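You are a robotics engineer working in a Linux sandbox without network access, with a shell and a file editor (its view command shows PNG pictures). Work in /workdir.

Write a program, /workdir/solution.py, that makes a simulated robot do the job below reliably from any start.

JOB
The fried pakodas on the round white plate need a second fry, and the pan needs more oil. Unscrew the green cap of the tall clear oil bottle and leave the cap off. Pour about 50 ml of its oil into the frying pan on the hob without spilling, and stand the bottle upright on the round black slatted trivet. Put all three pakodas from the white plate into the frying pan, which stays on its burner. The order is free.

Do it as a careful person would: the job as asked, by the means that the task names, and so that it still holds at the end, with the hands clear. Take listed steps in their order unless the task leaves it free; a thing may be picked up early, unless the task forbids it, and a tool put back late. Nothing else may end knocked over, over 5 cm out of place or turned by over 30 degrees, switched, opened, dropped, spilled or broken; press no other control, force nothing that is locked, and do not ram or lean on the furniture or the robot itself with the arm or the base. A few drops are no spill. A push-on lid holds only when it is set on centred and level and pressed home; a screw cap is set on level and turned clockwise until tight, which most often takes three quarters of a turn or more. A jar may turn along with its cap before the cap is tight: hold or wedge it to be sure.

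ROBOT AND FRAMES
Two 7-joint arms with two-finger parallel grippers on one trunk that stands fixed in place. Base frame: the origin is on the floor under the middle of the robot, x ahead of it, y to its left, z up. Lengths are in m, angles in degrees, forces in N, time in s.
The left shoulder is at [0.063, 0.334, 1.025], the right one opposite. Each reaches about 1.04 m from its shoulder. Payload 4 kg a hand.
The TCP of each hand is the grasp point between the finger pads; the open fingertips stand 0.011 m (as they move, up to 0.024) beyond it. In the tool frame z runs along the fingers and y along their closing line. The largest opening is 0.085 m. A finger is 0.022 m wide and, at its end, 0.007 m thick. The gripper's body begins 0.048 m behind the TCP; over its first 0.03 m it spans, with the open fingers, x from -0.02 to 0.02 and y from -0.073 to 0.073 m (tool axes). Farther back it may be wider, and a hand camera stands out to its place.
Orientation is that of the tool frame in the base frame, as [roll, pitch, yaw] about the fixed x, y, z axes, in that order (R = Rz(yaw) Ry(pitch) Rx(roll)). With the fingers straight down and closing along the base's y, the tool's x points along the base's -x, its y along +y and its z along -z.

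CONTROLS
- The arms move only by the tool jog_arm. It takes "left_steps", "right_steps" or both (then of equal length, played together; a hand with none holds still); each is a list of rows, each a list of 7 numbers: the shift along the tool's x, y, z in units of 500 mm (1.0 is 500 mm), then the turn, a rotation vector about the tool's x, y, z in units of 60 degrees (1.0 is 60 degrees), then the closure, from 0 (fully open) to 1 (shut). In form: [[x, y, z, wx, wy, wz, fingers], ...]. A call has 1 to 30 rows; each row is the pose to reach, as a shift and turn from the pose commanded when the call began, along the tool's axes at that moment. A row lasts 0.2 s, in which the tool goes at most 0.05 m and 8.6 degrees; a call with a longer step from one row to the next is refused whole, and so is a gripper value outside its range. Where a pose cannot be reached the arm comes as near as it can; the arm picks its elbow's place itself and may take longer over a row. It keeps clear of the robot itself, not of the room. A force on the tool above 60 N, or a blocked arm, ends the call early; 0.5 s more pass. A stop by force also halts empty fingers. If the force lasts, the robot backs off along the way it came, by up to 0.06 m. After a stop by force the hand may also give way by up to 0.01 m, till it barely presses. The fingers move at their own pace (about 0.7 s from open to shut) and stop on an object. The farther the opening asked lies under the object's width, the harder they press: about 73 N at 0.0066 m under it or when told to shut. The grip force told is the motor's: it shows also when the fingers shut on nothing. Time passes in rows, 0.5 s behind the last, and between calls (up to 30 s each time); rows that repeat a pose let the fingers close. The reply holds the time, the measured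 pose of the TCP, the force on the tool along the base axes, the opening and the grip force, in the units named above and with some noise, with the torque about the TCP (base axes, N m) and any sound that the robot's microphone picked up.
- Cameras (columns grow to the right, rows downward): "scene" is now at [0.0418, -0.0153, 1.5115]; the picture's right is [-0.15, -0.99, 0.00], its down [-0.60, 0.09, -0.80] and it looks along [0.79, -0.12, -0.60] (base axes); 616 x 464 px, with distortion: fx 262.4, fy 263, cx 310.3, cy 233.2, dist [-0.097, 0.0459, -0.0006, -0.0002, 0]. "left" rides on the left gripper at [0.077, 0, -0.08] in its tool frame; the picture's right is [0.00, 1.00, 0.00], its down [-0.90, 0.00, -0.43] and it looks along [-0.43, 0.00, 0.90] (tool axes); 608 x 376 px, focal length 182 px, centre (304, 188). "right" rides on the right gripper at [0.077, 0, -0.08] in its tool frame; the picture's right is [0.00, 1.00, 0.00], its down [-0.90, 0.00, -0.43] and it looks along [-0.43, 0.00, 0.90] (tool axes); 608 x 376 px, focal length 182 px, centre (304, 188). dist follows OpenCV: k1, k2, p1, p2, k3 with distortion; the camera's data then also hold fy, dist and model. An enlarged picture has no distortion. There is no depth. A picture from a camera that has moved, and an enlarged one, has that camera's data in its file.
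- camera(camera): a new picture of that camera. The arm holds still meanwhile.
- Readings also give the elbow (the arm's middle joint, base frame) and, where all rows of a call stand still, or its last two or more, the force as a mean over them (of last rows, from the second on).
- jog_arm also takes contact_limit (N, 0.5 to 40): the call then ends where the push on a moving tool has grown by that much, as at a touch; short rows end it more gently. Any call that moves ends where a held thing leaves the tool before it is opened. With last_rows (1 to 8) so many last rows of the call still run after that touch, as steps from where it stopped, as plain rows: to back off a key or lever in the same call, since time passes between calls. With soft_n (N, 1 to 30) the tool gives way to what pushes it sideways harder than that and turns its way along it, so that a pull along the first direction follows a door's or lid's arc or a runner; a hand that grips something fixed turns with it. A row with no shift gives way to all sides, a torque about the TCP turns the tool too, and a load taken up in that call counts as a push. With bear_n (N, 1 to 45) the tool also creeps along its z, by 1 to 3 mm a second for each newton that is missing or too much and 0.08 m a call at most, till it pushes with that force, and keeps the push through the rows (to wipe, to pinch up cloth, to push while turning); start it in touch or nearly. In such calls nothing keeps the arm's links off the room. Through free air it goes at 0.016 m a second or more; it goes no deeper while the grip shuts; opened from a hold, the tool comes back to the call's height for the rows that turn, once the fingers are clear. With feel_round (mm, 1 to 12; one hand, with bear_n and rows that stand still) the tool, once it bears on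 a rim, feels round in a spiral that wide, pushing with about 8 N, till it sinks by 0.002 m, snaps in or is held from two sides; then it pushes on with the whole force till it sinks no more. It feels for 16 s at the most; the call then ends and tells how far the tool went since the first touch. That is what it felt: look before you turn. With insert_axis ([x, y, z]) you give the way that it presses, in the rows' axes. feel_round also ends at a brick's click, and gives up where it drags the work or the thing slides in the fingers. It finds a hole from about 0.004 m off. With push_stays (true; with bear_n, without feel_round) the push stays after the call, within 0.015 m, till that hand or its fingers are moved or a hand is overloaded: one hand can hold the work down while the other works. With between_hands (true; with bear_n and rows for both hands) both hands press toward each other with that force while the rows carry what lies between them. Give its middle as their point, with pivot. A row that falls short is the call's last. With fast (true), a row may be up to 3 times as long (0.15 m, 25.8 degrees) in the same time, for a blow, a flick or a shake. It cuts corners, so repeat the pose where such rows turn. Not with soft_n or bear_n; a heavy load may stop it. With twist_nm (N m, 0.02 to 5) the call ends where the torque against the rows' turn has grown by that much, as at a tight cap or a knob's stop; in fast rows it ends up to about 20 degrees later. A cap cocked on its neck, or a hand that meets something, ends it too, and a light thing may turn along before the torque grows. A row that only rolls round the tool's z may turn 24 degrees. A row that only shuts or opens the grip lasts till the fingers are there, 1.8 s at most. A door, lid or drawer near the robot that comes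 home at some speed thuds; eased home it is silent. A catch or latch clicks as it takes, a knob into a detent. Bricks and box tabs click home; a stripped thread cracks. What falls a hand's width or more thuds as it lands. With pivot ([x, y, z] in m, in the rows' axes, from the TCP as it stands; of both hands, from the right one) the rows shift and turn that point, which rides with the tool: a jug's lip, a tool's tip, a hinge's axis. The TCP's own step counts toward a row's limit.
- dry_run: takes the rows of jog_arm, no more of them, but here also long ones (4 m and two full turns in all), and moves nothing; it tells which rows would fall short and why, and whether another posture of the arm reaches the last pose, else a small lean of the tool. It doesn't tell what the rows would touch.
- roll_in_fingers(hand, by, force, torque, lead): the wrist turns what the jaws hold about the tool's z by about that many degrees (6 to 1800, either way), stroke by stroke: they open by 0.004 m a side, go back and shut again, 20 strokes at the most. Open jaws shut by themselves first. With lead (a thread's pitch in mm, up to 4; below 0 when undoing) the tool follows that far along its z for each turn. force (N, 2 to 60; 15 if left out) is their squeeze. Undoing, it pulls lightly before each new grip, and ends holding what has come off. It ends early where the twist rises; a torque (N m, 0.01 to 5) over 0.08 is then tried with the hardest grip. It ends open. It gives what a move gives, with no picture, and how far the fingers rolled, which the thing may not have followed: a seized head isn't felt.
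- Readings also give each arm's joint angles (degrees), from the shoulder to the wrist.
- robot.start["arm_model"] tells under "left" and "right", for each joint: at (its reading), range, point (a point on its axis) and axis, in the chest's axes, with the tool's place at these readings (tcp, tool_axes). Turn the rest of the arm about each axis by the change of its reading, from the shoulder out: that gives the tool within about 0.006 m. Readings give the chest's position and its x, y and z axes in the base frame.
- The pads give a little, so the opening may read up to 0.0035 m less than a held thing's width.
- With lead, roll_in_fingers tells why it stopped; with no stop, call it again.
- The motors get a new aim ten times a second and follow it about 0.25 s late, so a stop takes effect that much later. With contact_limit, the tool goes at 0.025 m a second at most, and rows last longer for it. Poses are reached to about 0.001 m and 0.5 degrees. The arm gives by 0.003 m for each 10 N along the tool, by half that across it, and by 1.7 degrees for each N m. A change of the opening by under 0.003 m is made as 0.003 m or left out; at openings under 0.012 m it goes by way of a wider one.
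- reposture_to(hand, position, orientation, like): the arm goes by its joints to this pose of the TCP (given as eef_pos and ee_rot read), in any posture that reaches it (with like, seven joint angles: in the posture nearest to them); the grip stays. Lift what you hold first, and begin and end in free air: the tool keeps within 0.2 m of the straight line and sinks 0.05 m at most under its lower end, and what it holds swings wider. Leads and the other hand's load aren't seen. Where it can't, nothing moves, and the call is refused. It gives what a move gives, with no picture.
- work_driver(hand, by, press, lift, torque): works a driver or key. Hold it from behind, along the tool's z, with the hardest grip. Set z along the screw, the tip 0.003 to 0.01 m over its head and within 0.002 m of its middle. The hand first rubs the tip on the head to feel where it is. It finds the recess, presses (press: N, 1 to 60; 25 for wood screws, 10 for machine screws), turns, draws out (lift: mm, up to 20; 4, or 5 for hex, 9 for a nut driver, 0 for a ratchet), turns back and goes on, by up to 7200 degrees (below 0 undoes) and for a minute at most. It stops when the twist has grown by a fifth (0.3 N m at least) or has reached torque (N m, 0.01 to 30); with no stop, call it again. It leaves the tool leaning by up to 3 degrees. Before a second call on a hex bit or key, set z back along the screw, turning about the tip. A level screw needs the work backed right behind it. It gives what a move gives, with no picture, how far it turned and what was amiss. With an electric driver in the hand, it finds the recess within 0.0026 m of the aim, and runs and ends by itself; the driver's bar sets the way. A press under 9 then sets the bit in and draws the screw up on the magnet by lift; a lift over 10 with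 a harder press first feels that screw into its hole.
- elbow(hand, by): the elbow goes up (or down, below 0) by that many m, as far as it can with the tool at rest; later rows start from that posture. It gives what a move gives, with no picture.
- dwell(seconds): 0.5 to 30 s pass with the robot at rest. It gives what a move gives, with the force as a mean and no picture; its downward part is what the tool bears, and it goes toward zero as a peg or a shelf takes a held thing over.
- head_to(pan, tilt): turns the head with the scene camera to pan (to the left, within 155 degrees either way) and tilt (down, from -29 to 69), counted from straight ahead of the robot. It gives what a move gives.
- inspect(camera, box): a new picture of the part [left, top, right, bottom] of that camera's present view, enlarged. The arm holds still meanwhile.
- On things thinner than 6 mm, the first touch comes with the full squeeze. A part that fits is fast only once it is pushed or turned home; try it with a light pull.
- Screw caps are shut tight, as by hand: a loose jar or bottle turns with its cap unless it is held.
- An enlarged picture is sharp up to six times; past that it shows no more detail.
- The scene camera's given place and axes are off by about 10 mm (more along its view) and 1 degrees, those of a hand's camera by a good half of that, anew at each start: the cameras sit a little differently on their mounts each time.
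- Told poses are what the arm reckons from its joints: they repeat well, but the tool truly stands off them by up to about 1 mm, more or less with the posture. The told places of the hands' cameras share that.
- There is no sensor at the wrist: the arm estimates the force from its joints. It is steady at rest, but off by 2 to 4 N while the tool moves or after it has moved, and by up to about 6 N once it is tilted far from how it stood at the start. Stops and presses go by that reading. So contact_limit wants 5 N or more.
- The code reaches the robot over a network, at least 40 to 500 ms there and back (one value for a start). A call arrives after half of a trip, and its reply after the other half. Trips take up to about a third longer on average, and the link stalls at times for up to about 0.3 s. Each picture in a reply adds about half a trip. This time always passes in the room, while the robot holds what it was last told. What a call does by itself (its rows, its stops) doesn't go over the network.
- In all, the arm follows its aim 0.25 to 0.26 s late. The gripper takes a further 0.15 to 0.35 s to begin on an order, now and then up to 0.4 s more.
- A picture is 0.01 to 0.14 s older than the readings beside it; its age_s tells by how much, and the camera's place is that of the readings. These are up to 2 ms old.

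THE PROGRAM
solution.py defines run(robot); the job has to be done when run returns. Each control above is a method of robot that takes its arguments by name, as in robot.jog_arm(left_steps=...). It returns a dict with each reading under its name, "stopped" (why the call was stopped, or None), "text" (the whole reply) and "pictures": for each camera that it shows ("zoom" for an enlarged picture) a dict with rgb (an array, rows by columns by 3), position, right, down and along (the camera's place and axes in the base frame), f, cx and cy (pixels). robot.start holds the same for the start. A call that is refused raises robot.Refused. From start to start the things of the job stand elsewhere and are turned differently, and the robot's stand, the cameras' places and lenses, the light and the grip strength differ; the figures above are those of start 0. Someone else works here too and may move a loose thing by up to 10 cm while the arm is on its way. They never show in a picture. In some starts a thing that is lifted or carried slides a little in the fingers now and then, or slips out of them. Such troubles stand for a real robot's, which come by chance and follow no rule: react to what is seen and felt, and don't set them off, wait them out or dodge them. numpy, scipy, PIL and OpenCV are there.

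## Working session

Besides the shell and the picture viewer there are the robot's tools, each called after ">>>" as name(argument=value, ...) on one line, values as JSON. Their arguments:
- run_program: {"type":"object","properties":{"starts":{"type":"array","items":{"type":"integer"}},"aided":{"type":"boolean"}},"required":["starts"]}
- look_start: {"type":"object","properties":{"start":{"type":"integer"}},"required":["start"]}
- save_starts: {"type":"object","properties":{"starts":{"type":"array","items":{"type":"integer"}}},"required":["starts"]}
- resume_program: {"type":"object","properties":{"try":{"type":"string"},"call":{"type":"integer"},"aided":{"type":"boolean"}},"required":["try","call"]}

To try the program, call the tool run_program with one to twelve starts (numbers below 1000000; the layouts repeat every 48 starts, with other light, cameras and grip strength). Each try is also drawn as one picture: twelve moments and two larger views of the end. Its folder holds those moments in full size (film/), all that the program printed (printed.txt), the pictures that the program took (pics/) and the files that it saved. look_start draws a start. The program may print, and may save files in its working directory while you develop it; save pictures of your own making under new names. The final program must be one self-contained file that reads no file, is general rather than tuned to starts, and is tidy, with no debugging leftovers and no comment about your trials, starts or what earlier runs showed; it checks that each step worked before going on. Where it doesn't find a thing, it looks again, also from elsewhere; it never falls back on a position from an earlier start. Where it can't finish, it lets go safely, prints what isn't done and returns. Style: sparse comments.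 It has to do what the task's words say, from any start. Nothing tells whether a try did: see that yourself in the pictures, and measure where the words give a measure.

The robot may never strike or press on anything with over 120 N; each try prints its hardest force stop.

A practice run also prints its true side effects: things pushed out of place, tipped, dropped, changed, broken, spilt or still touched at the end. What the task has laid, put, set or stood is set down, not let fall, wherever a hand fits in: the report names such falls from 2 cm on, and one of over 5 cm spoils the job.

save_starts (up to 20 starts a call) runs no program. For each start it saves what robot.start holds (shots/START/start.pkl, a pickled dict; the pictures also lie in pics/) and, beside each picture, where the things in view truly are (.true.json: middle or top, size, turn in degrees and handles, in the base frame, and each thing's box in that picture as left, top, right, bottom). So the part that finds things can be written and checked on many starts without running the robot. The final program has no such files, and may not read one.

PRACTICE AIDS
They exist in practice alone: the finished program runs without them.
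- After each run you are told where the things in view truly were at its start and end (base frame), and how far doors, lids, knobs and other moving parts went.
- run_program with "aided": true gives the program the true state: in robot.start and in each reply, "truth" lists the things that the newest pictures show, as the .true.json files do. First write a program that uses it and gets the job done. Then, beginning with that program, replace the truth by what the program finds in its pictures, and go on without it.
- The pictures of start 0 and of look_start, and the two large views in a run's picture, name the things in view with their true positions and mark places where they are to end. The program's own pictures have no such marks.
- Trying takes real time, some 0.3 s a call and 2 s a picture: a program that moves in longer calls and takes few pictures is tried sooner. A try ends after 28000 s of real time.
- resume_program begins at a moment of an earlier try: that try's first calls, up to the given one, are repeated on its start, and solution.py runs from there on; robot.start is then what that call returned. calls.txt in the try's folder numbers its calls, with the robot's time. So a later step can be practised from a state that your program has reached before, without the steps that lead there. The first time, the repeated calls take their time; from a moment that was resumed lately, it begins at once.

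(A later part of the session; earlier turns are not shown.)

```bash
cd /workdir/dev; cat c_arm.py; cat d_job.py
```

```text
# ---------------------------------------------------------------- the robot

class Link:
    def __init__(self, robot):
        self.robot = robot
        self.now = robot.start
        self.truth = {}  #DEV
        self.note_truth(robot.start)  #DEV

    def note_truth(self, reply):  #DEV
        for name in {t['name'] for t in reply.get('truth') or []}:  #DEV
            self.truth[name] = [t for t in reply['truth'] if t['name'] == name and 'centre' in t] or self.truth.get(name)  #DEV

    def call(self, name, **args):
        reply = getattr(self.robot, name)(**args)
        if 'left_eef_pos' in reply:
            self.now = reply
        self.count = getattr(self, 'count', 0) + 1  #DEV
        self.note_truth(reply)  #DEV
        odd = {k: v for k, v in reply.items() if not k.startswith(('left_', 'right_', 'chest', 'head', 'left joints', 'right joints', 'stopped', 'taken', 'enlarged')) and k not in ('t', 'text', 'pictures', 'truth') and 'times' not in k}  #DEV
        if odd or reply.get('stopped'): log('   !', name, str(reply.get('stopped'))[:150], odd)  #DEV
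        return reply

    def picture(self, camera):
        return self.call('camera', camera=camera)['pictures'][camera]


class Arm:
    def __init__(self, link, hand):
        start = link.robot.start
        self.link, self.hand = link, hand
        self.chain = Chain(start['arm_model'][hand], np.array(start['chest position']), start['chest axes'])
        self.asked = OPEN
        self.mount = np.zeros(6)

    def reading(self, name):
        return self.link.now[f'{self.hand}_{name}']

    @property
    def pos(self):
        return np.array(self.reading('eef_pos'))

    @property
    def axes(self):
        return Rot.from_euler('xyz', self.reading('ee_rot'), degrees=True).as_matrix()

    @property
    def width(self):
        return self.reading('grip_width')

    @property
    def squeeze(self):
        return self.reading('gripper_force')

    def yaw_to(self, p):
        return bearing(p - self.chain.shoulder)

    def reaches(self, pos, R):
        return self.chain.posture(pos, R) is not None

    def go(self, pos, R):
        """Through free air to this pose, with the elbow up."""
        like = self.chain.posture(pos, R)
        if like is None:
            raise Unfinished(f'the {self.hand} hand cannot reach {np.round(pos, 2)}')
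        yaw = bearing(R[:, 0]) if abs(R[2, 0]) < 0.9999 else bearing(R[:, 1]) - 90
        rest = turn(UP, -yaw) @ R
        angles = np.degrees([np.arctan2(-rest[1, 2], rest[1, 1]), np.arctan2(-rest[2, 0], rest[0, 0])]).tolist() + [float(yaw)]
        try:
            self.link.call('reposture_to', hand=self.hand, position=pos.tolist(), orientation=angles, like=like.tolist())
        except self.link.robot.Refused as why:
            log('   ! refused', why, pos, like)  #DEV
            self.move(pos, R)
        if np.linalg.norm(self.pos - pos) > 0.02:
            raise Unfinished(f'the {self.hand} hand did not get to {np.round(pos, 2)}')

    def play(self, poses, **options):
        """Run through the poses, one a row. False if the call was stopped."""
        for i in range(0, len(poses), 30):
            p0, R0 = self.pos, self.axes
            rows = [(R0.T @ (p - p0) / 0.5).tolist() + (Rot.from_matrix(R0.T @ R).as_rotvec(degrees=True) / 60).tolist()
                    + [float(1 - self.asked / OPEN)] for p, R in poses[i:i + 30]]
            if self.link.call('jog_arm', **{self.hand + '_steps': rows}, **options)['stopped']:
                return False
        return True

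    def move(self, pos=None, R=None, step=0.03, angle=6.0, **options):
        """In a straight line, by at most step metres and angle degrees a row."""
        p0, R0 = self.pos, self.axes
        shift = np.zeros(3) if pos is None else pos - p0
        swing = np.zeros(3) if R is None else Rot.from_matrix(R0.T @ R).as_rotvec()
        n = int(np.ceil(max(np.linalg.norm(shift) / step, np.degrees(np.linalg.norm(swing)) / angle, 1)))
        shares = np.arange(1, n + 1) / n
        if n > 2 and 'contact_limit' not in options:
            shares = np.cumsum([0.35, 0.65] + [1] * (n - 2) + [0.65, 0.35]) / n
        return self.play([(p0 + s * shift, R0 @ Rot.from_rotvec(s * swing).as_matrix()) for s in shares], **options)

    def settle(self, pos, R):
        for _ in range(2):
            if np.linalg.norm(self.pos - pos) > 0.0008 or Rot.from_matrix(self.axes.T @ R).magnitude() > 0.008:
                self.move(pos, R, step=0.01, angle=3)

    def feel_to(self, pos, R=None, step=0.005, limit=7):
        """Slowly toward pos. False if something is in the way."""
        return self.move(pos, R, step=step, contact_limit=limit) or np.linalg.norm(self.pos - pos) < 0.002

    def set_down(self, z):
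        """Lower what is held till it stands, which is expected with the TCP at z. False if it meets nothing."""
        for _ in range(3):
            before = self.pos[2]
            if self.move(at_height(self.pos, z - 0.012), step=0.002, contact_limit=7):
                return False
            if self.pos[2] < z + 0.002 or before - self.pos[2] < 0.002:
                break
        return True

    def grip(self, width):
        self.asked = min(width, OPEN)
        self.link.call('jog_arm', **{self.hand + '_steps': [[0.0] * 6 + [float(1 - self.asked / OPEN)]] * 4})

    def unwind(self):
        """Roll the wrist back to the middle of its range."""
        sense = np.sign(self.chain.axis[6] @ self.chain.axes[:, 2])
        self.move(self.pos, self.axes @ turn(UP, -sense * np.clip(self.reading('joint angles')[6], -170, 170)), angle=8.4)

    def look(self):
        return remounted(self.link.picture(self.hand), self.mount)

    def zoom(self, pic, point, half):
        """A new, enlarged picture of what lies within half metres of this point in pic."""
        h, w = pic['rgb'].shape[:2]
        dy = float(np.clip(half * pic['f'] / max((point - pic['position']) @ pic['along'], 0.05), h / 12, h / 2))
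        dx = dy * w / h
        u, v = np.clip(project(pic, point), [dx, dy], [w - dx, h - dy])
        reply = self.link.call('inspect', camera=self.hand, box=[int(u - dx), int(v - dy), int(u + dx), int(v + dy)])
        return remounted(reply['pictures']['zoom'], self.mount)

    def calibrate(self, place, toward):
        """Look down from this place with the hand turned several ways; returns the pictures."""
        yaw = self.yaw_to(place)
        side = np.sign(self.chain.at[6]) * -np.sign(self.chain.axis[6, 2])
        poses = [(place, tool_axes(yaw, 90, side * roll)) for roll in (135, 70, 0, -70)]
        poses.append((place + 0.13 * heading(toward), tool_axes(toward, 58)))
        pics = []
        for pos, R in poses:
            self.go(pos, R)
            pics.append(self.link.picture(self.hand))
        self.mount = mount_error(pics)
        log(self.hand, 'mount', self.mount * 1000)  #DEV
        return [remounted(p, self.mount) for p in pics]


# ---------------------------------------------------------------- the job

PAN_SLOTS = ((0.018, -0.03), (0.018, 0.03), (-0.035, 0.0))
CAP_GRIP = COUNTER + CAP_TOP - CAP_HEIGHT + fingertip(2 * CAP_RADIUS)
BODY_GRIP, BODY_DEPTH = 0.1, 0.002
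LIP = np.array([BOTTLE_HEIGHT - BODY_GRIP, MOUTH_RADIUS, -BODY_DEPTH])
LEFT_POST, RIGHT_POST = np.array([0.45, 0.25, 1.16]), np.array([0.42, -0.42, 1.235])
SIDE_POST = np.array([0.5, 0.0, 1.08])
POUR_YAW = -10
CAMERA_OFFSET = 0.077
GRIP_STEP = 0.0034
TOUCH, PINCH, BODY_SQUEEZE = 0.9, 2.5, 34.0
DATA = []
OIL_WANTED, OIL_WEIGHT = 50.0, 0.92 * 9.81e-3


class Job:
    def __init__(self, robot):
        self.link = Link(robot)
        self.left, self.right = Arm(self.link, 'left'), Arm(self.link, 'right')
        self.pan = self.plate = self.trivet = self.cap = None
        self.in_pan = []

    def check(self, tag, name, p, offset=(0, 0)):  #DEV
        ts = self.link.truth.get(name)  #DEV
        if p is None or not ts: return log(tag, p)  #DEV
        t = min(ts, key=lambda t: apart(t['centre'], p))  #DEV
        log(tag, p, 'err mm', ((p - t['centre'])[:2] - offset) * 1000, 'true', t['centre'], t.get('yaw'), t.get('tilt'))  #DEV

    def search(self, what, find, pics):
        """Find a thing in these pictures, else with the head turned several ways."""
        for pic in pics:
            found = find(pic)
            if found is not None:
                return found
        for pan, tilt in ((-5, 42), (-35, 48), (25, 48), (-5, 62)):
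            self.link.call('head_to', pan=pan, tilt=tilt)
            found = find(self.link.picture('scene'))
            if found is not None:
                return found
        raise Unfinished(f'the {what} is not to be seen')

    def survey(self):
        self.link.call('head_to', pan=-5, tilt=42)
        self.right_views = self.right.calibrate(RIGHT_POST, 25)
        self.right.go(RIGHT_POST, tool_axes(self.right.yaw_to(RIGHT_POST), 90))
        left_views = self.left.calibrate(LEFT_POST, -35)
        self.pan = self.search('pan', find_pan, left_views[::-1] + self.right_views[::-1])
        self.plate = self.search('white plate', find_plate, left_views)
        self.trivet = self.search('trivet', find_trivet, left_views[::-1] + self.right_views)
        self.check('pan', 'frying pan', self.pan, (0.034, 0.076)); self.check('plate', 'side plate', self.plate); self.check('trivet', 'trivet', self.trivet)  #DEV

    # -- pakodas

    def move_pakodas(self):
        for _ in range(9):
            lumps = self.pakodas_on_plate()
            if not lumps and len(self.in_pan) < 3:
                lumps = self.stray_pakodas()
            if not lumps:
                break
            if self.pick_pakoda(lumps):
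                self.place_pakoda()
        if lumps or len(self.in_pan) < 3:
            raise Unfinished(f'{len(self.in_pan)} of the 3 pakodas are seen in the pan')

    def pakodas_on_plate(self):
        arm = self.left
        arm.move(at_height(self.plate, 1.05), tool_axes(arm.yaw_to(self.plate), 90), step=0.045, angle=8)
        pic = arm.look()
        self.plate = self.search('white plate', find_plate, [pic])
        lumps = [p for p, _ in find_pakodas(pic, PLATE_FLOOR + PAKODA_HALF, around(self.plate, 0.13))]
        log('lumps', len(lumps))  #DEV
        return [p for p in lumps if apart(p, self.plate) < PLATE_RADIUS]

    def stray_pakodas(self):
        """Pakodas that lie beside the way from the plate to the pan."""
        arm = self.left
        way = self.plate + np.linspace(0, 1, 20)[:, None] * (self.pan - self.plate)
        for p, pitch in ((way[0], 90), (way[8], 70)):
            arm.move(at_height(p, 1.1), tool_axes(bearing(self.pan - self.plate), pitch))
            found = [p for p, _ in find_pakodas(arm.look(), COUNTER + PAKODA_HALF, around(way[8], 0.4))
                     if apart(way, p).min() < 0.22 and apart(p, self.pan) > PAN_RADIUS + 0.02]
            log('strays', found)  #DEV
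            if found:
                return found
        self.count_in_pan(arm)
        return []

    def sight_pakoda(self, lump, within):
        found = [f for f in find_pakodas(self.left.look(), lump[2], around(lump, 0.07)) if apart(f[0], lump) < within]
        self.check(' sight', 'pakoda', found[0][0] if found else None)  #DEV
        return min(found, key=lambda f: apart(f[0], lump), default=None)

    def closing_yaw(self, lump, outlines, others):
        """The turn of the hand that shuts across the narrow side with the fingers clear of the other pakodas."""
        def cost(yaw):
            fingers = [lump + s * 0.028 * heading(yaw + 90) for s in (-1, 1)]
            crowding = sum(max(0, 0.033 - apart(f, o)) for f in fingers for o in others)
            return np.mean([breadth(o, yaw + a) for o in outlines for a in (80, 90, 100)]) + crowding

        return min(self.left.yaw_to(lump) + np.arange(-88, 89, 4), key=cost)

    def pick_pakoda(self, lumps):
        arm = self.left
        lump, *others = sorted(lumps, key=lambda p: apart(p, self.pan))
        # Seen from straight above with the hand turned both ways, the camera's own offset cancels.
        sights = []
        for roll in (88, -88):
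            R = tool_axes(arm.yaw_to(lump), 90, roll)
            arm.move(lump + 0.08 * UP - CAMERA_OFFSET * R[:, 0], R, angle=8.4)
            sights.append(self.sight_pakoda(lump, 0.025))
        if None in sights or apart(sights[0][0], sights[1][0]) > 0.02:
            return False
        (first, second), outlines = zip(*sights)
        lump = (first + second) / 2
        yaw = self.closing_yaw(lump, outlines, others)
        width = np.mean([breadth(o, yaw + 90) for o in outlines])
        self.check(' lump yaw %.0f width %.4f' % (yaw, width), 'pakoda', lump)  #DEV
        if self.reach_round(lump, tool_axes(yaw, 90), width) and self.pinch(width):
            self.held_at = arm.axes.T @ (lump - arm.pos) * [1, 0, 1]
            if arm.move(arm.pos + 0.012 * UP, step=0.005) and arm.squeeze > PINCH / 3:
                return True
            log(' lost', arm.width, arm.squeeze)  #DEV
        arm.grip(arm.width + 0.006)
        arm.move(at_height(arm.pos, lump[2] + 0.07))
        arm.grip(OPEN)
        return False

    def reach_round(self, lump, R, width):
        """Lower the fingers on both sides of the pakoda, right down to what it lies on."""
        arm = self.left
        floor = lump[2] - PAKODA_HALF
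        arm.asked = width + 0.02
        arm.move(lump + 0.042 * UP, R, angle=8.4)
        sight = self.sight_pakoda(lump, 0.012)
        if sight is None:
            return False
        arm.feel_to(at_height(lump, floor + 0.008 + fingertip(arm.asked)), R, step=0.003, limit=6)
        if self.sight_pakoda(sight[0], 0.007) is None:
            return False
        arm.asked = width + 0.008
        arm.feel_to(at_height(lump, floor - 0.003 + fingertip(arm.asked)), R, step=0.0012, limit=5)
        log(' touch %.4f' % (arm.pos[2] - fingertip(arm.width)), [apart(arm.pos + s * (arm.width / 2 + 0.004) * R[:, 1], self.plate) for s in (-1, 1)], arm.reading('wrist_force'), (arm.pos - lump) * 1000)  #DEV
        arm.move(at_height(lump, arm.pos[2] + 0.002), R)
        return arm.pos[2] - fingertip(arm.width) < lump[2]

    def pinch(self, width):
        """Find the pakoda's width by the lightest touch, and only then squeeze."""
        arm = self.left
        asked, touches = width + 0.001, 0
        while asked > 0.02:
            arm.grip(max(arm.width, arm.asked) + 0.004)
            arm.grip(asked)
            log('  grip %.4f' % asked, arm.width, arm.squeeze)  #DEV
            touches = touches + 1 if arm.squeeze >= TOUCH else 0
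            if touches == 2:
                arm.grip(asked - GRIP_STEP)
                log('  firm %.4f' % arm.asked, arm.width, arm.squeeze)  #DEV
                for _ in range(4):  #DEV
                    if arm.squeeze < 2: break  #DEV
                    arm.grip(asked + 0.006); arm.grip(asked - GRIP_STEP); log('  firm %.4f' % arm.asked, arm.width, arm.squeeze)  #DEV
< truncated lines 315-324 >
... 0.019) + a * heading(yaw) + b * heading(yaw + 90) for a, b in PAN_SLOTS]
        slot = max(slots, key=lambda s: min([0.04] + [apart(s, p) for p in self.in_pan]))
        for pitch in range(75, 29, -3):
            R = tool_axes(yaw, pitch)
            pos = slot - R @ self.held_at
            if arm.reaches(pos, R) and arm.reaches(pos + 0.06 * UP, R):
                return pos, R
        raise Unfinished('the pan is out of reach')

    def place_pakoda(self):
        arm = self.left
        pos, R = self.pan_poses()
        back = -unit(at_height(R[:, 2], 0))
        held = (arm.move(at_height(arm.pos, PAN_RIM + 0.03), step=0.015)
                and arm.move(pos + 0.06 * UP + 0.04 * back, R, step=0.025, angle=5) and arm.squeeze > 0.7)
        log(' over pan', held, arm.width, arm.squeeze, arm.reading('joint angles'))  #DEV
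        if held:
            pan = find_pan(arm.look(), around(self.pan, 0.25))
            self.check(' pan', 'frying pan', pan, (0.034, 0.076))  #DEV
            if pan is not None and apart(pan, self.pan) > 0.008:
                self.pan = pan
                pos, R = self.pan_poses()
            arm.move(pos + 0.035 * UP, R, step=0.015)
            arm.feel_to(pos, R, limit=6)
            arm.look(); log(' release', arm.pos - pos, arm.squeeze, [t['foot_top_z'] for t in self.link.truth.get('pakoda') or []])  #DEV
            arm.grip(arm.width + 0.01)
        arm.move(arm.pos + 0.05 * UP, step=0.015)
        arm.asked = OPEN
        arm.move(pos + 0.11 * UP + 0.09 * back, R)
        self.count_in_pan(arm)

    def count_in_pan(self, arm):
        pic = arm.zoom(arm.look(), self.pan, 0.12)
        pan = find_pan(pic, around(self.pan, 0.15))
        self.pan = self.pan if pan is None else pan
        self.in_pan = [p for p, _ in find_pakodas(pic, PAN_FLOOR + 0.016, around(self.pan, 0.11)) if apart(p, self.pan) < 0.085]
        log('in pan', [(p - self.pan)[:2] * 1000 for p in self.in_pan], [(t['foot_top_z'], t['tilt']) for t in self.link.truth.get('pakoda') or []])  #DEV

    # -- getting hold of the bottle

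    def cap_axes(self, cap):
        """The steepest way for the right hand to come at the cap."""
        grasp = at_height(cap, CAP_GRIP)
        for pitch in range(90, 44, -5):
            R = tool_axes(self.right.yaw_to(cap), pitch)
            if self.right.reaches(grasp, R) and self.right.reaches(grasp + 0.05 * UP, R):
                return R
        raise Unfinished('the bottle is out of reach')

    def side_yaw(self, foot):
        """The direction from which the left hand best takes a bottle that stands here, or None."""
        for yaw in (-70, -60, -80, -90, -50, -100, -110, -120):
            R = tool_axes(yaw, 0)
            grasp = foot + BODY_GRIP * UP
            back = grasp - 0.12 * R[:, 2] + 0.07 * UP
            if self.left.reaches(grasp, R) and self.left.reaches(back, R) and (back - 0.31 * R[:, 2])[0] > 0.22:
                return yaw
        return None

    def fit_to_open(self, p):
        reach = apart(p, self.right.chain.shoulder)
        return 0.26 < reach < 0.48 and self.side_yaw(at_height(p, COUNTER)) is not None

    def sight_cap(self):
        arm = self.right
        pic = arm.look()
        cap = find_cap(pic)
        return None if cap is None else find_cap(arm.zoom(pic, cap - 0.012 * UP, 0.04), around(cap, 0.03))

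    def grip_cap(self):
        """Shut the right hand on the cap of the standing bottle."""
        arm = self.right
        for _ in range(5):
            R = self.cap_axes(self.cap)
            over = at_height(self.cap, CAP_GRIP + 0.05)
            arm.move(at_height(arm.pos, max(arm.pos[2], over[2])))
            arm.move(over, R)
            sights = []
            for roll in (88, -88):
                arm.move(over, R @ turn(UP, roll), angle=8.4)
                sights.append(self.sight_cap())
                self.check(' cap', 'lid', sights[-1])  #DEV
            arm.move(over, R, angle=8.4)
            last = self.sight_cap()
            self.check(' cap', 'lid', last)  #DEV
            if last is None:
                arm.move(RIGHT_POST, tool_axes(arm.yaw_to(RIGHT_POST), 90))
                self.cap = self.search('green cap', find_cap, [arm.look()])
                continue
            if any(s is None or apart(s, last) > 0.012 for s in sights) or apart(last, self.cap) > 0.025:
                self.cap = last
                continue
            self.cap = np.mean(sights, 0)
            grasp = at_height(self.cap, CAP_GRIP) - 0.012 * at_height(R[:, 2], 0)
            arm.move(grasp + 0.035 * UP, R)
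            if arm.feel_to(grasp, R):
                last = self.sight_cap()
                self.check(' cap down', 'lid', last)  #DEV
                if last is not None and apart(last, self.cap) < 0.006:
                    arm.settle(grasp, R)
                    arm.grip(0)
                    log(' cap grip', arm.width, arm.squeeze, R[2, 2])  #DEV
                    if abs(arm.width - 2 * CAP_RADIUS) < 0.005:
                        return
                    arm.grip(OPEN)
        raise Unfinished('the right hand got no hold of the cap')

    def bring_bottle_near(self):
        """Leave the right hand upright on the cap, with the bottle where both hands can work on it."""
        arm = self.right
        self.cap = self.search('green cap', find_cap, [arm.look()] + self.right_views)
        self.check('cap', 'lid', self.cap)  #DEV
        for _ in range(4):
            self.grip_cap()
            if arm.axes[2, 2] < -0.999 and self.fit_to_open(self.cap):
                return
            self.trivet = self.search('trivet', find_trivet, [arm.look()])
            points, room = bare_worktop(self.right_views + [arm.look()], self.cap, self.trivet)
            points = points[(room > 0.055) & (apart(points, arm.chain.shoulder) < 0.455)]
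            spot = next((p for p in points[np.argsort(apart(points, self.cap))][:150] if self.fit_to_open(p)), None)
            if spot is None:
                raise Unfinished('there is no free place to open the bottle')
            shift = at_height(spot - self.cap, 0)
            log('carry', self.cap, 'to', spot)  #DEV
            clear = apart(self.cap + np.linspace(0, 1, 20)[:, None] * shift, self.trivet).min() > TRIVET_RADIUS + 0.05
            start = arm.pos
            lift = (0.012 if clear else 0.035) * UP
            if arm.move(start + lift, step=0.005) and arm.move(start + lift + shift, step=0.012):
                arm.set_down(start[2])
            self.cap = self.cap + at_height(arm.pos - start, 0)
            log(' set', arm.pos - start)  #DEV
            arm.grip(OPEN)
            arm.move(arm.pos + 0.05 * UP, step=0.015)
        raise Unfinished('the bottle could not be brought within reach of both hands')

    def grip_body(self):
        """Turn the bottle by its cap till a flat side faces the left hand, and shut that hand on it."""
        left, right = self.left, self.right
        foot = at_height(right.pos, COUNTER)
        yaw = self.side_yaw(foot)
        R = tool_axes(yaw, 0)
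        grasp = foot + BODY_GRIP * UP + BODY_DEPTH * R[:, 2]
        left.go(SIDE_POST, tool_axes(-80, 0))
        left.move(grasp - 0.12 * R[:, 2] + 0.07 * UP, R)
        for _ in range(5):
            facing = find_facing(left.zoom(left.look(), foot + 0.09 * UP, 0.075), foot)
            log('facing', facing, self.link.truth.get('sunflower oil bottle'), foot)  #DEV
            skew = 20 if facing is None else wrap(yaw - facing, 90)
            if abs(skew) < 2.5:
                break
            right.move(right.pos, turn(UP, skew) @ right.axes, angle=4)
        else:
            raise Unfinished('the bottle could not be turned square to the left hand')
        left.move(grasp - 0.06 * R[:, 2], R, step=0.02)
        left.settle(grasp - 0.06 * R[:, 2], R)
        if not left.feel_to(grasp, R):
            raise Unfinished('the left hand does not fit round the bottle')
        for asked in (0.076, 0.075, 0.074, 0.073):
            left.grip(OPEN)
            left.grip(asked)
            log('body', asked, left.width, left.squeeze)  #DEV
            if left.squeeze > BODY_SQUEEZE:
                break
        self.in_hand('gripped')  #DEV

    def in_hand(self, tag):  #DEV
        arm = self.left; pic = arm.look(); t = (self.link.truth.get('sunflower oil bottle') or [None])[0]  #DEV
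        DATA.append(dict(tag='hand', when=tag, pic=pic, pos=arm.pos, R=arm.axes, truth=t))  #DEV
        log('in hand', tag, arm.width, arm.squeeze, t and (arm.axes.T @ (t['centre'] - arm.pos) * 1000, t['tilt'], t['yaw']))  #DEV

    # -- the cap

    def take_cap_off(self):
        arm = self.right
        start = arm.pos
        for _ in range(3):
            reply = self.link.call('roll_in_fingers', hand='right', by=-720, force=40, torque=2.0, lead=-3)
            log('roll', arm.pos - start, arm.width, arm.squeeze, self.left.width, self.left.squeeze, arm.reading('joint angles'))  #DEV
            if 'come off' in reply['text']:
                break
        arm.asked = 0
        if not arm.feel_to(start + 0.04 * UP, limit=12) or abs(arm.width - 2 * CAP_RADIUS) > 0.005:
            raise Unfinished('the cap did not come off')
        self.in_hand('opened')  #DEV
        self.cap_place = at_height(start, COUNTER + fingertip(2 * CAP_RADIUS))
        arm.unwind()
        aside = arm.pos + 0.19 * heading(-100)
        arm.move(aside, tool_axes(arm.yaw_to(aside), 70))

    def put_cap_down(self):
        """On the place where the bottle stood."""
        arm, down = self.right, self.cap_place
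        R = tool_axes(arm.yaw_to(down), 90)
        arm.move(down + 0.2 * UP, R)
        arm.move(down + 0.015 * UP, R)
        if np.linalg.norm(arm.pos - down) > 0.025 or not arm.set_down(down[2]):
            raise Unfinished('the cap could not be put down')
        arm.look(); log('cap down', arm.pos - down, arm.width, self.link.truth.get('lid'))  #DEV
        arm.grip(0.06)
        arm.move(down + 0.2 * UP, R)
        arm.asked = OPEN
        arm.move(RIGHT_POST, tool_axes(35, 60))

    # -- pouring

    def pour_pose(self, tilt):
        """The left hand's pose with the bottle's lip over the pan, as low as is safe at this tilt."""
        R = tool_axes(POUR_YAW, 0, tilt)
        along = np.linspace(0, BOTTLE_HEIGHT, 28)
        side = np.c_[along - BODY_GRIP, np.interp(along, [0.19, 0.245], [BOTTLE_HALF, CAP_RADIUS]), 0 * along]
        hand = [[x, y, z] for x in (-0.015, 0.015) for y, z in ((0.05, 0.01), (0.075, -0.04))]
        rim = (np.vstack([side, hand]) - LIP) @ R.T
        target = self.pan + 0.012 * heading(POUR_YAW + 90)
        floor = np.interp(apart(target + rim, self.pan), [PAN_RADIUS + 0.02, PAN_RADIUS + 0.06], [PAN_RIM, GRATE])
        return at_height(target, (floor - rim[:, 2]).max() + np.interp(tilt, [0, 60], [0.055, 0.025])) - R @ LIP, R

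    def tilt_to(self, start, end, rate=4.0):
        n = int(np.ceil(abs(end - start) / rate))
        return self.left.play([self.pour_pose(a) for a in np.linspace(start, end, n + 1)[1:]])

    def carry_to_pan(self):
        arm = self.left
        pos, R = self.pour_pose(0)
        arm.move(arm.pos + 0.02 * UP, step=0.006)
        arm.move(at_height(arm.pos, pos[2]), step=0.015)
        arm.move(pos, R, step=0.02, angle=3)
        self.in_hand('at pan')  #DEV

    def weigh(self):
        """The time and the upward force on the resting left hand, in ml of oil."""
        reply = self.link.call('dwell', seconds=0.8)
        return reply['t'] - 0.9, reply['left_mean force'][2] / OIL_WEIGHT

    def pour(self):
        arm = self.left
        def shot(tag):
            n = self.link.call('inspect', camera='left', box=[205, 90, 448, 240])
            DATA.append(dict(tag=tag, t=self.link.now['t'], pic=n['pictures']['zoom'], pos=arm.pos, R=arm.axes, mount=arm.mount, truth=self.link.truth.get('sunflower oil bottle'), width=arm.width, tilt=tilt))
        def weigh():
            s = self.weigh()
            DATA.append(dict(tag='w', t=s[0], ml=s[1], R=arm.axes, moment=arm.reading('moment')))
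            return s
        def step(tilt):
            t0 = self.link.now['t']
            arm.play([self.pour_pose(tilt)])
            DATA.append(dict(tag='step', t0=t0, t=self.link.now['t'], tilt=tilt))
        tilt = 72
        self.tilt_to(0, tilt)
        shot('dry'); self.in_hand('tilted')
        tilts = [tilt]
        total = 0
        while tilt < 94.5:
            tilt += 4.0 if tilt < 79 else 1.5
            tilts.append(tilt)
            step(tilt)
            shot('dry')
            samples = [weigh(), weigh()]
            rate = lambda: (samples[-1][1] - samples[max(-3, -len(samples))][1]) / (samples[-1][0] - samples[max(-3, -len(samples))][0])
            got = lambda: samples[-1][1] - samples[0][1]
            while rate() > (1.0 if len(samples) < 3 else 2.2) and total + got() + 3.4 * rate() < OIL_WANTED:
                shot('wet')
                samples.append(weigh())
            wet = len(samples) > 2 and got() > 3 or total > 0
            if wet:
                total += got() + 1.2 * max(0, (samples[1][1] - samples[0][1]) / (samples[1][0] - samples[0][0]))
            shot('dry')
            log('tilt %.1f %.2f total %.1f' % (tilt, np.degrees(np.arccos(arm.axes[2, 0])), total), np.round(np.array(samples) - samples[0], 1).tolist())
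            if total + 2.2 * rate() >= OIL_WANTED - 4:
                break
        back = tilts[-5]
        self.tilt_to(tilt, back - 4, 6); tilt = back; step(tilt); shot('after')
        self.right.zoom(self.right.look(), self.pan + 0.06 * UP, 0.16); shot('after'); self.in_hand('poured')
        self.tilt_to(back, 0, 6)
        self.in_hand('upright')

    # -- the trivet

    def stand_bottle(self):
        arm, eye = self.left, self.right
        self.trivet = self.search('trivet', find_trivet, [eye.look()])
        self.check('trivet', 'trivet', self.trivet)  #DEV
        yaw = self.side_yaw(self.trivet)
        if yaw is None:
            raise Unfinished('the trivet is out of reach')
        R = tool_axes(yaw, 0)
        down = self.trivet + BODY_GRIP * UP + BODY_DEPTH * R[:, 2]
        arm.move(at_height(down, arm.pos[2]), R, step=0.02, angle=3)
        arm.move(down + 0.03 * UP, R, step=0.015)
        arm.settle(down + 0.03 * UP, R)
        self.in_hand('hover')  #DEV
        self.check('hover trivet', 'trivet', find_trivet(eye.zoom(eye.look(), self.trivet, 0.17), around(self.trivet, 0.22)))  #DEV
        if not arm.set_down(down[2]):
            raise Unfinished('the bottle found no footing on the trivet')
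        log('stood', arm.pos - down); self.in_hand('stood')  #DEV
        arm.grip(OPEN)
        arm.move(arm.pos - 0.07 * R[:, 2], step=0.006)
        arm.move(down - 0.15 * R[:, 2] + 0.04 * UP, R)
        DATA.append(dict(tag='end', pic=arm.look(), eye=eye.look(), trivet=self.trivet, truth=self.link.truth.get('sunflower oil bottle'))); log('end', self.link.truth.get('sunflower oil bottle'), self.trivet)  #DEV
```

```bash
cd /workdir/dev; sed -n 148,175p d_job.py; cat e14.py; cat e9.py; cat cyc.py; cat lib.py
```

```text
    def pinch(self, width):
        """Find the pakoda's width by the lightest touch, and only then squeeze."""
        arm = self.left
        asked, touches = width + 0.001, 0
        while asked > 0.02:
            arm.grip(max(arm.width, arm.asked) + 0.004)
            arm.grip(asked)
            log('  grip %.4f' % asked, arm.width, arm.squeeze)  #DEV
            touches = touches + 1 if arm.squeeze >= TOUCH else 0
            if touches == 2:
                arm.grip(asked - GRIP_STEP)
                log('  firm %.4f' % arm.asked, arm.width, arm.squeeze)  #DEV
                for _ in range(4):  #DEV
                    if arm.squeeze < 2: break  #DEV
                    arm.grip(asked + 0.006); arm.grip(asked - GRIP_STEP); log('  firm %.4f' % arm.asked, arm.width, arm.squeeze)  #DEV
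                return arm.squeeze >= PINCH
            if not touches:
                asked -= 0.0007
        return False

    def pan_poses(self):
        """The hand's pose for setting a pakoda on the next free place in the pan."""
        arm = self.left
        yaw = arm.yaw_to(self.pan)
        slots = [at_height(self.pan, PAN_FLOOR + 0.019) + a * heading(yaw) + b * heading(yaw + 90) for a, b in PAN_SLOTS]
        slot = max(slots, key=lambda s: min([0.04] + [apart(s, p) for p in self.in_pan]))
        for pitch in range(75, 29, -3):
            R = tool_axes(yaw, pitch)


def order(arm, w, kind):
    c = lambda w: float(1 - w / OPEN)
    t = arm.link.now['t']
    wig = lambda n: [(-0.6 if i % 2 == 0 else 0.0) / 500 for i in range(n)]
    if kind == 'A':
        steps = [[0.0] * 6 + [c(w)]]
    else:
        back, rows = {'K1': (1.4, 1), 'K2': (0.3, 1), 'K3': (3.3, 1), 'K5': (3.3, 2), 'K8': (2.3, 1)}[kind]
        steps = [[0, 0, z, 0, 0, 0, c(w + back / 1000 * (i >= rows))] for i, z in enumerate(wig(4))]
    arm.asked = (1 - steps[-1][-1]) * OPEN
    r = arm.link.robot.jog_arm(**{arm.hand + '_steps': steps})
    arm.link.now = r
    return [round(r['t'] - t, 1), round(arm.width * 1000, 1), arm.squeeze] + ([r['stopped'][:60]] if r['stopped'] else [])

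def rest(arm):
    r = arm.link.call('dwell', seconds=0.5)
    return [round(arm.width * 1000, 1), arm.squeeze]

def run(robot):
    job = Job(robot); _JOB.append(job)
    rng = np.random.default_rng(list(__import__('os').urandom(4)))
    b = job.link.truth['sunflower oil bottle'][0]['centre']
    spots = [(0.449, -0.299), (0.415, -0.327), (0.549, -0.44), (0.647, -0.511), (0.416, -0.265), (0.435, -0.448), (0.525, -0.524), (0.346, -0.367), (0.456, -0.384), (0.355, -0.407), (0.564, -0.453), (0.507, -0.346)]
    kind = 'K1 K3 K5 K8 K2 K3 K1 K5 K8 K2 K3 K1'.split()[int(np.argmin([apart(b, p + (0,)) for p in spots]))]
    END = 270
    job.plate = job.search('plate', find_plate, job.left.calibrate(LEFT_POST, -35))
    arm = job.left
    done = []
    def pinch(width):
        done.append(arm.pos)
        home, R = arm.pos, arm.axes
        log('NEW', round(width * 1000, 1))
        misses = 0
        for i in range(22):
            if job.link.now['t'] > END: break
            w = round(0.0252 + float(rng.uniform(-0.0004, 0.0004)), 4)
            wide = arm.width
            a = order(arm, w, kind)
            b = rest(arm)
            c = order(arm, 0.036, 'A')
            log('CYC', kind, round(w * 1000, 1), round(wide * 1000, 1), a, b, round(arm.asked * 1000), c, c, 'dz %.1f' % ((arm.pos - home)[2] * 1000))
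            if np.linalg.norm(arm.pos - home) > 0.0006: arm.move(home, R)
            misses = misses + 1 if b[1] < 2 else 0
            if misses > 4 or (b[0] < 26.2 and b[1] < 2): break
        return False
    job.pinch = pinch
    for _ in range(5):
        if job.link.now['t'] > END - 35: break
        lumps = job.pakodas_on_plate()
        fresh = [p for p in lumps if all(apart(p, d) > 0.02 for d in done)]
        if not fresh: break
        job.pan = max(fresh, key=lambda p: p[0] - 0.3 * p[1])
        job.pick_pakoda(lumps)


def run(robot):
    import traceback, pickle
    job = Job(robot); _JOB.append(job)
    job.survey()
    try:
        job.move_pakodas()
    except Exception:
        log(traceback.format_exc())
    try:
        job.left.go(LEFT_POST, tool_axes(-12, 90))
        job.bring_bottle_near()
        job.grip_body()
        job.take_cap_off()
        job.carry_to_pan()
        job.put_cap_down()
        job.pour()
        job.stand_bottle()
    except Exception:
        log(traceback.format_exc())
        if not hasattr(robot, 'S'): print('FAILED')
        else: raise
    if not hasattr(robot, 'S'): pickle.dump(DATA, open('pour.pkl', 'wb'))
import re,glob,sys
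import numpy as np
from collections import defaultdict
B=sys.argv[1]
allr=[]
for f in sorted(glob.glob(f'/workdir/runs/{B}_start*/log.txt')):
    s=f.split('start')[1].split('/')[0]; seq=[]; seqs=[]
    for l in open(f):
        if ' NEW ' in l: seq=[]; seqs.append((l.split()[-1],seq))
        m=re.search(r'CYC (\w+) (\S+) (\S+) (\[.*?\]) (\[.*?\]) (\d+) (\[.*?\]) (\[.*?\]) dz (\S+)',l)
        if m: seq.append(dict(k=m[1],w=float(m[2]),wide=float(m[3]),a=eval(m[4]),b=eval(m[5]),o=int(m[6]),c=eval(m[7]),d=eval(m[8]),dz=float(m[9]),s=s))
    allr+= [(s,w,q) for w,q in seqs]
if __name__=='__main__':
    for s,w,q in allr:
        print(f'{s:>2} w{w} n{len(q)}:',' '.join(f"{r['k']}{r['w']}<{r['wide']:.0f}>{r['b'][0]}/{r['b'][1]}"+('S' if len(r['a'])>3 else '')+(f"(t{r['a'][0]})" if r['a'][0]>2.6 else '') for r in q[-7:]))
import os
os.chdir('/tmp')
exec(open('/workdir/dev/a_geo.py').read()+open('/workdir/dev/dev_head.py').read()+open('/workdir/dev/b_see.py').read())
def log(*a): print(*a)
from data import *
import glob
np.set_printoptions(precision=3,suppress=True,linewidth=200)
```

```bash
cd /workdir/dev; cat b_see.py
```

```text
# ---------------------------------------------------------------- pictures

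def project(pic, points):
    d = np.asarray(points, float) - pic['position']
    z = np.maximum(d @ pic['along'], 1e-3)
    x, y = d @ pic['right'] / z, d @ pic['down'] / z
    if pic.get('dist') is not None:
        k1, k2, p1, p2, k3 = pic['dist']
        r = x * x + y * y
        s = 1 + r * (k1 + r * (k2 + r * k3))
        x, y = x * s + 2 * p1 * x * y + p2 * (r + 2 * x * x), y * s + p1 * (r + 2 * y * y) + 2 * p2 * x * y
    return np.stack([pic['cx'] + pic['f'] * x, pic['cy'] + pic.get('fy', pic['f']) * y], -1)


def rays(pic, pixels):
    xy = (np.asarray(pixels, float) - [pic['cx'], pic['cy']]) / [pic['f'], pic.get('fy', pic['f'])]
    if pic.get('dist') is not None:
        xy = cv2.undistortPoints(xy.reshape(-1, 1, 2), np.eye(3), np.array(pic['dist'], float)).reshape(xy.shape)
    return unit(xy[..., :1] * pic['right'] + xy[..., 1:] * pic['down'] + pic['along'])


def on_level(pic, pixels, z):
    d = rays(pic, pixels)
    return pic['position'] + d * (z - pic['position'][2]) / d[..., 2:]


def sample(pic, points):
    """The colours at a grid of points in the room, and which of the points lie in the picture."""
    uv = (project(pic, points) - 0.5).astype(np.float32)
    h, w = pic['rgb'].shape[:2]
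    seen = (unit(points - pic['position']) @ pic['along'] > 0.35) & (uv >= 0).all(-1) & (uv <= [w - 1, h - 1]).all(-1)
    uv[~seen] = 0
    rgb = cv2.remap(pic['rgb'].astype(np.float32), uv[..., 0], uv[..., 1], cv2.INTER_LINEAR)
    return rgb * seen[..., None], seen


def clear_of_hand(pic, points):
    """False where a hand camera's own open fingers can hide these points."""
    d = points - pic['position']
    z = np.maximum(d @ pic['along'], 1e-3)
    return d @ pic['down'] / z < np.where(np.abs(d @ pic['right'] / z) < 0.2, 0.5, 0.08)


class Plan:
    """A picture redrawn as seen from straight above, true to scale at height z."""

    def __init__(self, pic, z, area, cell=0.002):
        x, y = np.meshgrid(np.arange(area[0], area[1], cell), np.arange(area[2], area[3], cell), indexing='ij')
        self.points = np.stack([x, y, np.full_like(x, z)], -1)
        self.cell = cell
        self.rgb, self.seen = sample(pic, self.points)
        self.grey = self.rgb.mean(-1)

    def offsets(self, radius):
        n = int(radius / self.cell) + 1
        g = np.arange(-n, n + 1) * self.cell
        return np.meshgrid(g, g, indexing='ij')

    def ring(self, inner, outer):
        r = np.hypot(*self.offsets(outer))
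        return np.clip((outer - r) / self.cell + 0.5, 0, 1) * np.clip((r - inner) / self.cell + 0.5, 0, 1)

    def mean_over(self, image, inner, outer):
        k = self.ring(inner, outer)
        return correlate(image, k / k.sum())

    def peak(self, score, least):
        i, j = np.unravel_index(np.argmax(score), score.shape)
        if not score[i, j] >= least:
            return None
        near = np.s_[max(i - 2, 0):i + 3, max(j - 2, 0):j + 3]
        weight = np.clip(score[near] - 0.85 * score[i, j], 0, None)[..., None]
        return (self.points[near] * weight).sum((0, 1)) / weight.sum()


def correlate(image, kernel):
    return cv2.filter2D(image.astype(np.float32), -1, kernel.astype(np.float32), borderType=cv2.BORDER_CONSTANT)


def morph(mask, operation, size):
    return cv2.morphologyEx(mask.astype(np.uint8), operation, cv2.getStructuringElement(cv2.MORPH_ELLIPSE, (size, size)))


def blobs(mask):
    """The convex outline and the pixel count of each patch that is wholly in the picture."""
    count, labels, stats, _ = cv2.connectedComponentsWithStats(mask.astype(np.uint8))
    h, w = mask.shape
    for k in range(1, count):
        x, y, dx, dy, filled = stats[k]
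        if filled >= 6 and x > 0 and y > 0 and x + dx < w and y + dy < h:
            rows, cols = np.nonzero(labels[y:y + dy, x:x + dx] == k)
            corners = [np.c_[cols + x + i, rows + y + j] for i in (0.15, 0.85) for j in (0.15, 0.85)]
            yield cv2.convexHull(np.vstack(corners).astype(np.float32))[:, 0], filled


def middle(outline):
    m = cv2.moments(cv2.convexHull(outline.astype(np.float32)))
    return np.array([m['m10'], m['m01']]) / m['m00'], m['m00']


def yellowness(rgb):
    return (np.minimum(rgb[..., 0], rgb[..., 1]) - rgb[..., 2]) / (rgb.max(-1) + 30)


def greenness(rgb):
    r, g, b = np.moveaxis(rgb, -1, 0)
    return (g - np.maximum(r, 0.2 * r + 0.8 * b)) / (g + 20)


# ---------------------------------------------------------------- hand camera mounts

def remounted(pic, error):
    """The picture with its camera shifted (m) and turned (rad) by error, in the camera's own axes."""
    u, _, v = np.linalg.svd(np.column_stack([pic['right'], pic['down'], pic['along']]))
    right, down, along = (u @ v @ Rot.from_rotvec(error[3:]).as_matrix()).T
    return dict(pic, position=pic['position'] + u @ v @ error[:3], right=right, down=down, along=along)


def shared_points(a, b):
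    """The pixels of the same spots on the worktop in two pictures of a hand camera."""
    plans = [Plan(p, COUNTER + 0.01, around((a['position'] + b['position']) / 2, 0.5)) for p in (a, b)]
    mask = np.logical_and.reduce([plan.seen & clear_of_hand(p, plan.points) for plan, p in zip(plans, (a, b))])
    images = []
    for plan in plans:
        g = cv2.GaussianBlur(np.log(plan.grey + 20), (0, 0), 1)
        images.append(np.clip(128 + 120 * (g - cv2.GaussianBlur(g, (0, 0), 10)), 0, 255).astype(np.uint8))
    first = cv2.goodFeaturesToTrack(images[0], 150, 0.01, 8, mask=morph(mask, cv2.MORPH_ERODE, 17), blockSize=7)
    if first is None:
        return np.zeros((0, 2)), np.zeros((0, 2))
    second, ok, _ = cv2.calcOpticalFlowPyrLK(*images, first, None, winSize=(15, 15), maxLevel=3)
    back, ok_back, _ = cv2.calcOpticalFlowPyrLK(*images[::-1], second, None, winSize=(15, 15), maxLevel=3)
    good = (ok & ok_back).ravel().astype(bool) & (np.linalg.norm(back - first, axis=-1).ravel() < 0.3)
    origin, cell = plans[0].points[0, 0], plans[0].cell
    return [project(p, origin + np.c_[q[good, 0, ::-1], np.zeros(good.sum())] * cell) for p, q in ((a, first), (b, second))]


def mount_error(pics):
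    """How a hand camera truly sits: such that its rays to the same spots meet."""
    pairs = [(i, j, *shared_points(pics[i], pics[j])) for i in range(len(pics)) for j in range(i)]
    likely = np.r_[[0.004] * 3, [0.007] * 3]

    def misses(x):
        fixed = [remounted(p, x * likely) for p in pics]
        out = [0.3 * x]
        for i, j, u, v in pairs:
            across = np.cross(fixed[j]['position'] - fixed[i]['position'], rays(fixed[i], u))
            out.append(np.sum(unit(across) * rays(fixed[j], v), -1) / 0.002)
        return np.concatenate(out)

    x = np.zeros(6)
    for loss in ('soft_l1', 'cauchy'):
        x = least_squares(misses, x, loss=loss, bounds=(-4, 4)).x
    return x * likely


# ---------------------------------------------------------------- finding things

def find_trivet(pic, area=WORKTOP):
    plan = Plan(pic, TRIVET_TOP, area)
    g = np.log(plan.grey + 15)
    g = np.clip(g - cv2.GaussianBlur(g, (0, 0), 8), -0.5, 0.5)
    radius = TRIVET_RADIUS - 0.002
    disc = plan.ring(-1, radius)
    x, y = plan.offsets(radius)
    best = np.zeros_like(g)
    for a in np.radians(np.arange(0, 180, 4)):
        k = np.where(np.hypot(x, y) > radius - 0.007, 1, np.cos(2 * np.pi * (x * np.cos(a) + y * np.sin(a)) / SLAT_PITCH))
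        k = disc * (k - (k * disc).sum() / disc.sum())
        best = np.maximum(best, correlate(g, k / np.sqrt((k * k).sum() * disc.sum())))
    return plan.peak(best / np.sqrt(np.maximum(plan.mean_over(g * g, -1, radius), 1e-3)), 0.55)


def find_pan(pic, area=HOB):
    plan = Plan(pic, PAN_RIM, area)
    g = np.log(plan.grey + 15)
    ridge = np.clip((g - cv2.morphologyEx(g, cv2.MORPH_OPEN, np.ones((9, 9), np.uint8))) / 0.4, 0, 1)
    rim = plan.mean_over(ridge, PAN_RADIUS - 0.002, PAN_RADIUS + 0.002) - plan.mean_over(ridge, 0.07, PAN_RADIUS - 0.01)
    return plan.peak(rim, 0.4)


def find_plate(pic, area=WORKTOP):
    plan = Plan(pic, PLATE_RIM, area)
    white = np.clip((plan.rgb.min(-1) - 90) / 60, 0, 1)
    inside = plan.mean_over(white, PLATE_RADIUS - 0.015, PLATE_RADIUS)
    return plan.peak(inside - plan.mean_over(white, PLATE_RADIUS, PLATE_RADIUS + 0.015), 0.6)


def find_green(pic, top, bottom, area):
    """Where a green cylinder as wide as the cap stands that reaches from bottom to top: its top's middle."""
    circle = np.array([heading(a) for a in range(0, 360, 10)]) * CAP_RADIUS
    half = (top - bottom) / 2
    shape = np.vstack([circle, circle * 0.96 - 2 * half * UP])
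    green = greenness(cv2.GaussianBlur(pic['rgb'].astype(np.float32), (0, 0), 0.8)) > 0.1
    best, found = 0.5, None
    for outline, _ in blobs(morph(green, cv2.MORPH_CLOSE, 5)):
        centre, size = middle(outline)
        p = on_level(pic, centre, top - half)
        if (p - pic['position']) @ pic['along'] < 0.05 or not (area[0] < p[0] < area[1] and area[2] < p[1] < area[3]):
            continue
        guess = p + half * UP
        for _ in range(3):
            expected, expected_size = middle(project(pic, guess + shape))
            guess = guess + p - on_level(pic, expected, p[2])
        if abs(np.log(size / expected_size)) < best:
            best, found = abs(np.log(size / expected_size)), guess
    return found


def find_cap(pic, area=WORKTOP):
    return find_green(pic, COUNTER + CAP_TOP, COUNTER + CAP_TOP - 0.025, area)


def label_fit(pic, rim_of, spans):
    """The best fit of the top edge of the bottle's label, which rim_of(x) gives as its middle and axes.

    Each part of x is sought within its span (reach, step). Returns x and the share of the edge that is seen.
    """
    a = np.radians(np.arange(2, 360, 4))
    section = np.c_[np.cos(a), np.sin(a), 0 * a]
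    section *= 0.0402 / np.linalg.norm(section, 3.2, axis=1, keepdims=True)
    rgb = cv2.GaussianBlur(pic['rgb'].astype(np.float32), (0, 0), 1)
    yellow = np.minimum(rgb[..., 0], rgb[..., 1]) - rgb[..., 2]

    def contrast(x, gap):
        middle, axes = rim_of(x)
        uv = project(pic, middle + (section + [[-gap * UP], [gap * UP]]) @ axes.T).astype(np.float32) - 0.5
        below, above = cv2.remap(yellow, uv[..., 0], uv[..., 1], cv2.INTER_LINEAR)
        return np.tanh((below - above) / 30).mean()

    reach, step = np.array(spans, float).T
    grid = sorted(product(*(np.arange(-r, r + s / 2, s) for r, s in zip(reach, step))), key=lambda x: -contrast(x, 0.002))
    fits = [minimize(lambda u: -contrast(u * step, 0.001), x / step, method='Nelder-Mead',
                     options={'initial_simplex': x / step + np.vstack([0 * step, 0.6 * np.eye(len(x))]), 'xatol': 0.02})
            for x in grid[:6]]
    best = min(fits, key=lambda fit: fit.fun)
    return best.x * step, -best.fun


def find_facing(pic, foot):
    """Which way the sides of the standing bottle face (degrees), or None."""
    ahead = unit(at_height(foot - pic['position'], 0))

    def rim_of(x):
        return foot + (LABEL_TOP + x[1]) * UP + x[2] * np.cross(UP, ahead) + x[3] * ahead, turn(UP, x[0])

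    x, seen = label_fit(pic, rim_of, [(45, 7.5), (0.008, 0.002), (0.005, 0.0025), (0.006, 0.003)])
    log(' label', x * [1, 1000, 1000, 1000], round(seen, 2))  #DEV
    return x[0] if seen > 0.45 else None


def breadth(outline, yaw):
    return np.ptp(outline @ heading(yaw)[:2])


def find_pakodas(pic, z, area):
    """The middle and outline of each golden lump of a pakoda's size, taken to lie at height z."""
    plan = Plan(pic, z, area, 0.001)
    gold = (yellowness(cv2.GaussianBlur(plan.rgb, (0, 0), 1.2)) > 0.09) & (plan.grey > 70)
    gold = morph(morph(gold, cv2.MORPH_CLOSE, 7), cv2.MORPH_OPEN, 13)
    nearest_core = cv2.distanceTransformWithLabels(1 - morph(gold, cv2.MORPH_ERODE, 25), cv2.DIST_L2, 3)[1]
    found = []
    for outline, filled in blobs(gold & (morph(nearest_core, cv2.MORPH_GRADIENT, 3) == 0)):
        outline = outline[:, ::-1] - 0.5
        widths = [breadth(outline, yaw) for yaw in range(0, 180, 15)]
        if 20 < min(widths) and max(widths) < 60 and filled > 0.55 * min(widths) * max(widths):
            origin = plan.points[0, 0]
            found.append((origin + np.r_[middle(outline)[0], 0] * plan.cell, origin[:2] + outline * plan.cell))
    return found


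def bare_worktop(pics, bottle, trivet):
    """Points on the worktop, and how far the bare surface reaches round each."""
    plans = [Plan(p, COUNTER, WORKTOP, 0.005) for p in pics]
    points = plans[0].points
    beside = (apart(points, bottle) > 0.06) & (apart(points, bottle) < 0.15)
    dark, seen = [], []
    for pic, plan in zip(pics, plans):
        seen.append(plan.seen & clear_of_hand(pic, points))
        grey = cv2.medianBlur(plan.grey, 3)
        dark.append(seen[-1] & (grey < 1.6 * np.percentile(grey[seen[-1] & beside], 30) + 12)
                    if (seen[-1] & beside).sum() > 100 else seen[-1] & False)
    share = np.sum(dark, (0, 2)) / np.maximum(np.sum(seen, (0, 2)), 1)
    front_edge = np.argmax(share[2:] - share[:-2]) + 1
    bare = (np.any(dark, 0) | (apart(points, bottle) < 0.06)) & (apart(points, trivet) > TRIVET_RADIUS)
    bare[:front_edge + 1] = False
    log('front edge', points[front_edge, 0, 0])  #DEV
    labels = cv2.connectedComponents(morph(bare, cv2.MORPH_OPEN, 7))[1]
    bare = labels == np.argmax(np.bincount(labels.ravel(), labels.ravel() > 0))
    room = cv2.distanceTransform(np.pad(bare, 1).astype(np.uint8), cv2.DIST_L2, 5)[1:-1, 1:-1] * plans[0].cell
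    return points[::2, ::2].reshape(-1, 3), room[::2, ::2].ravel()
```

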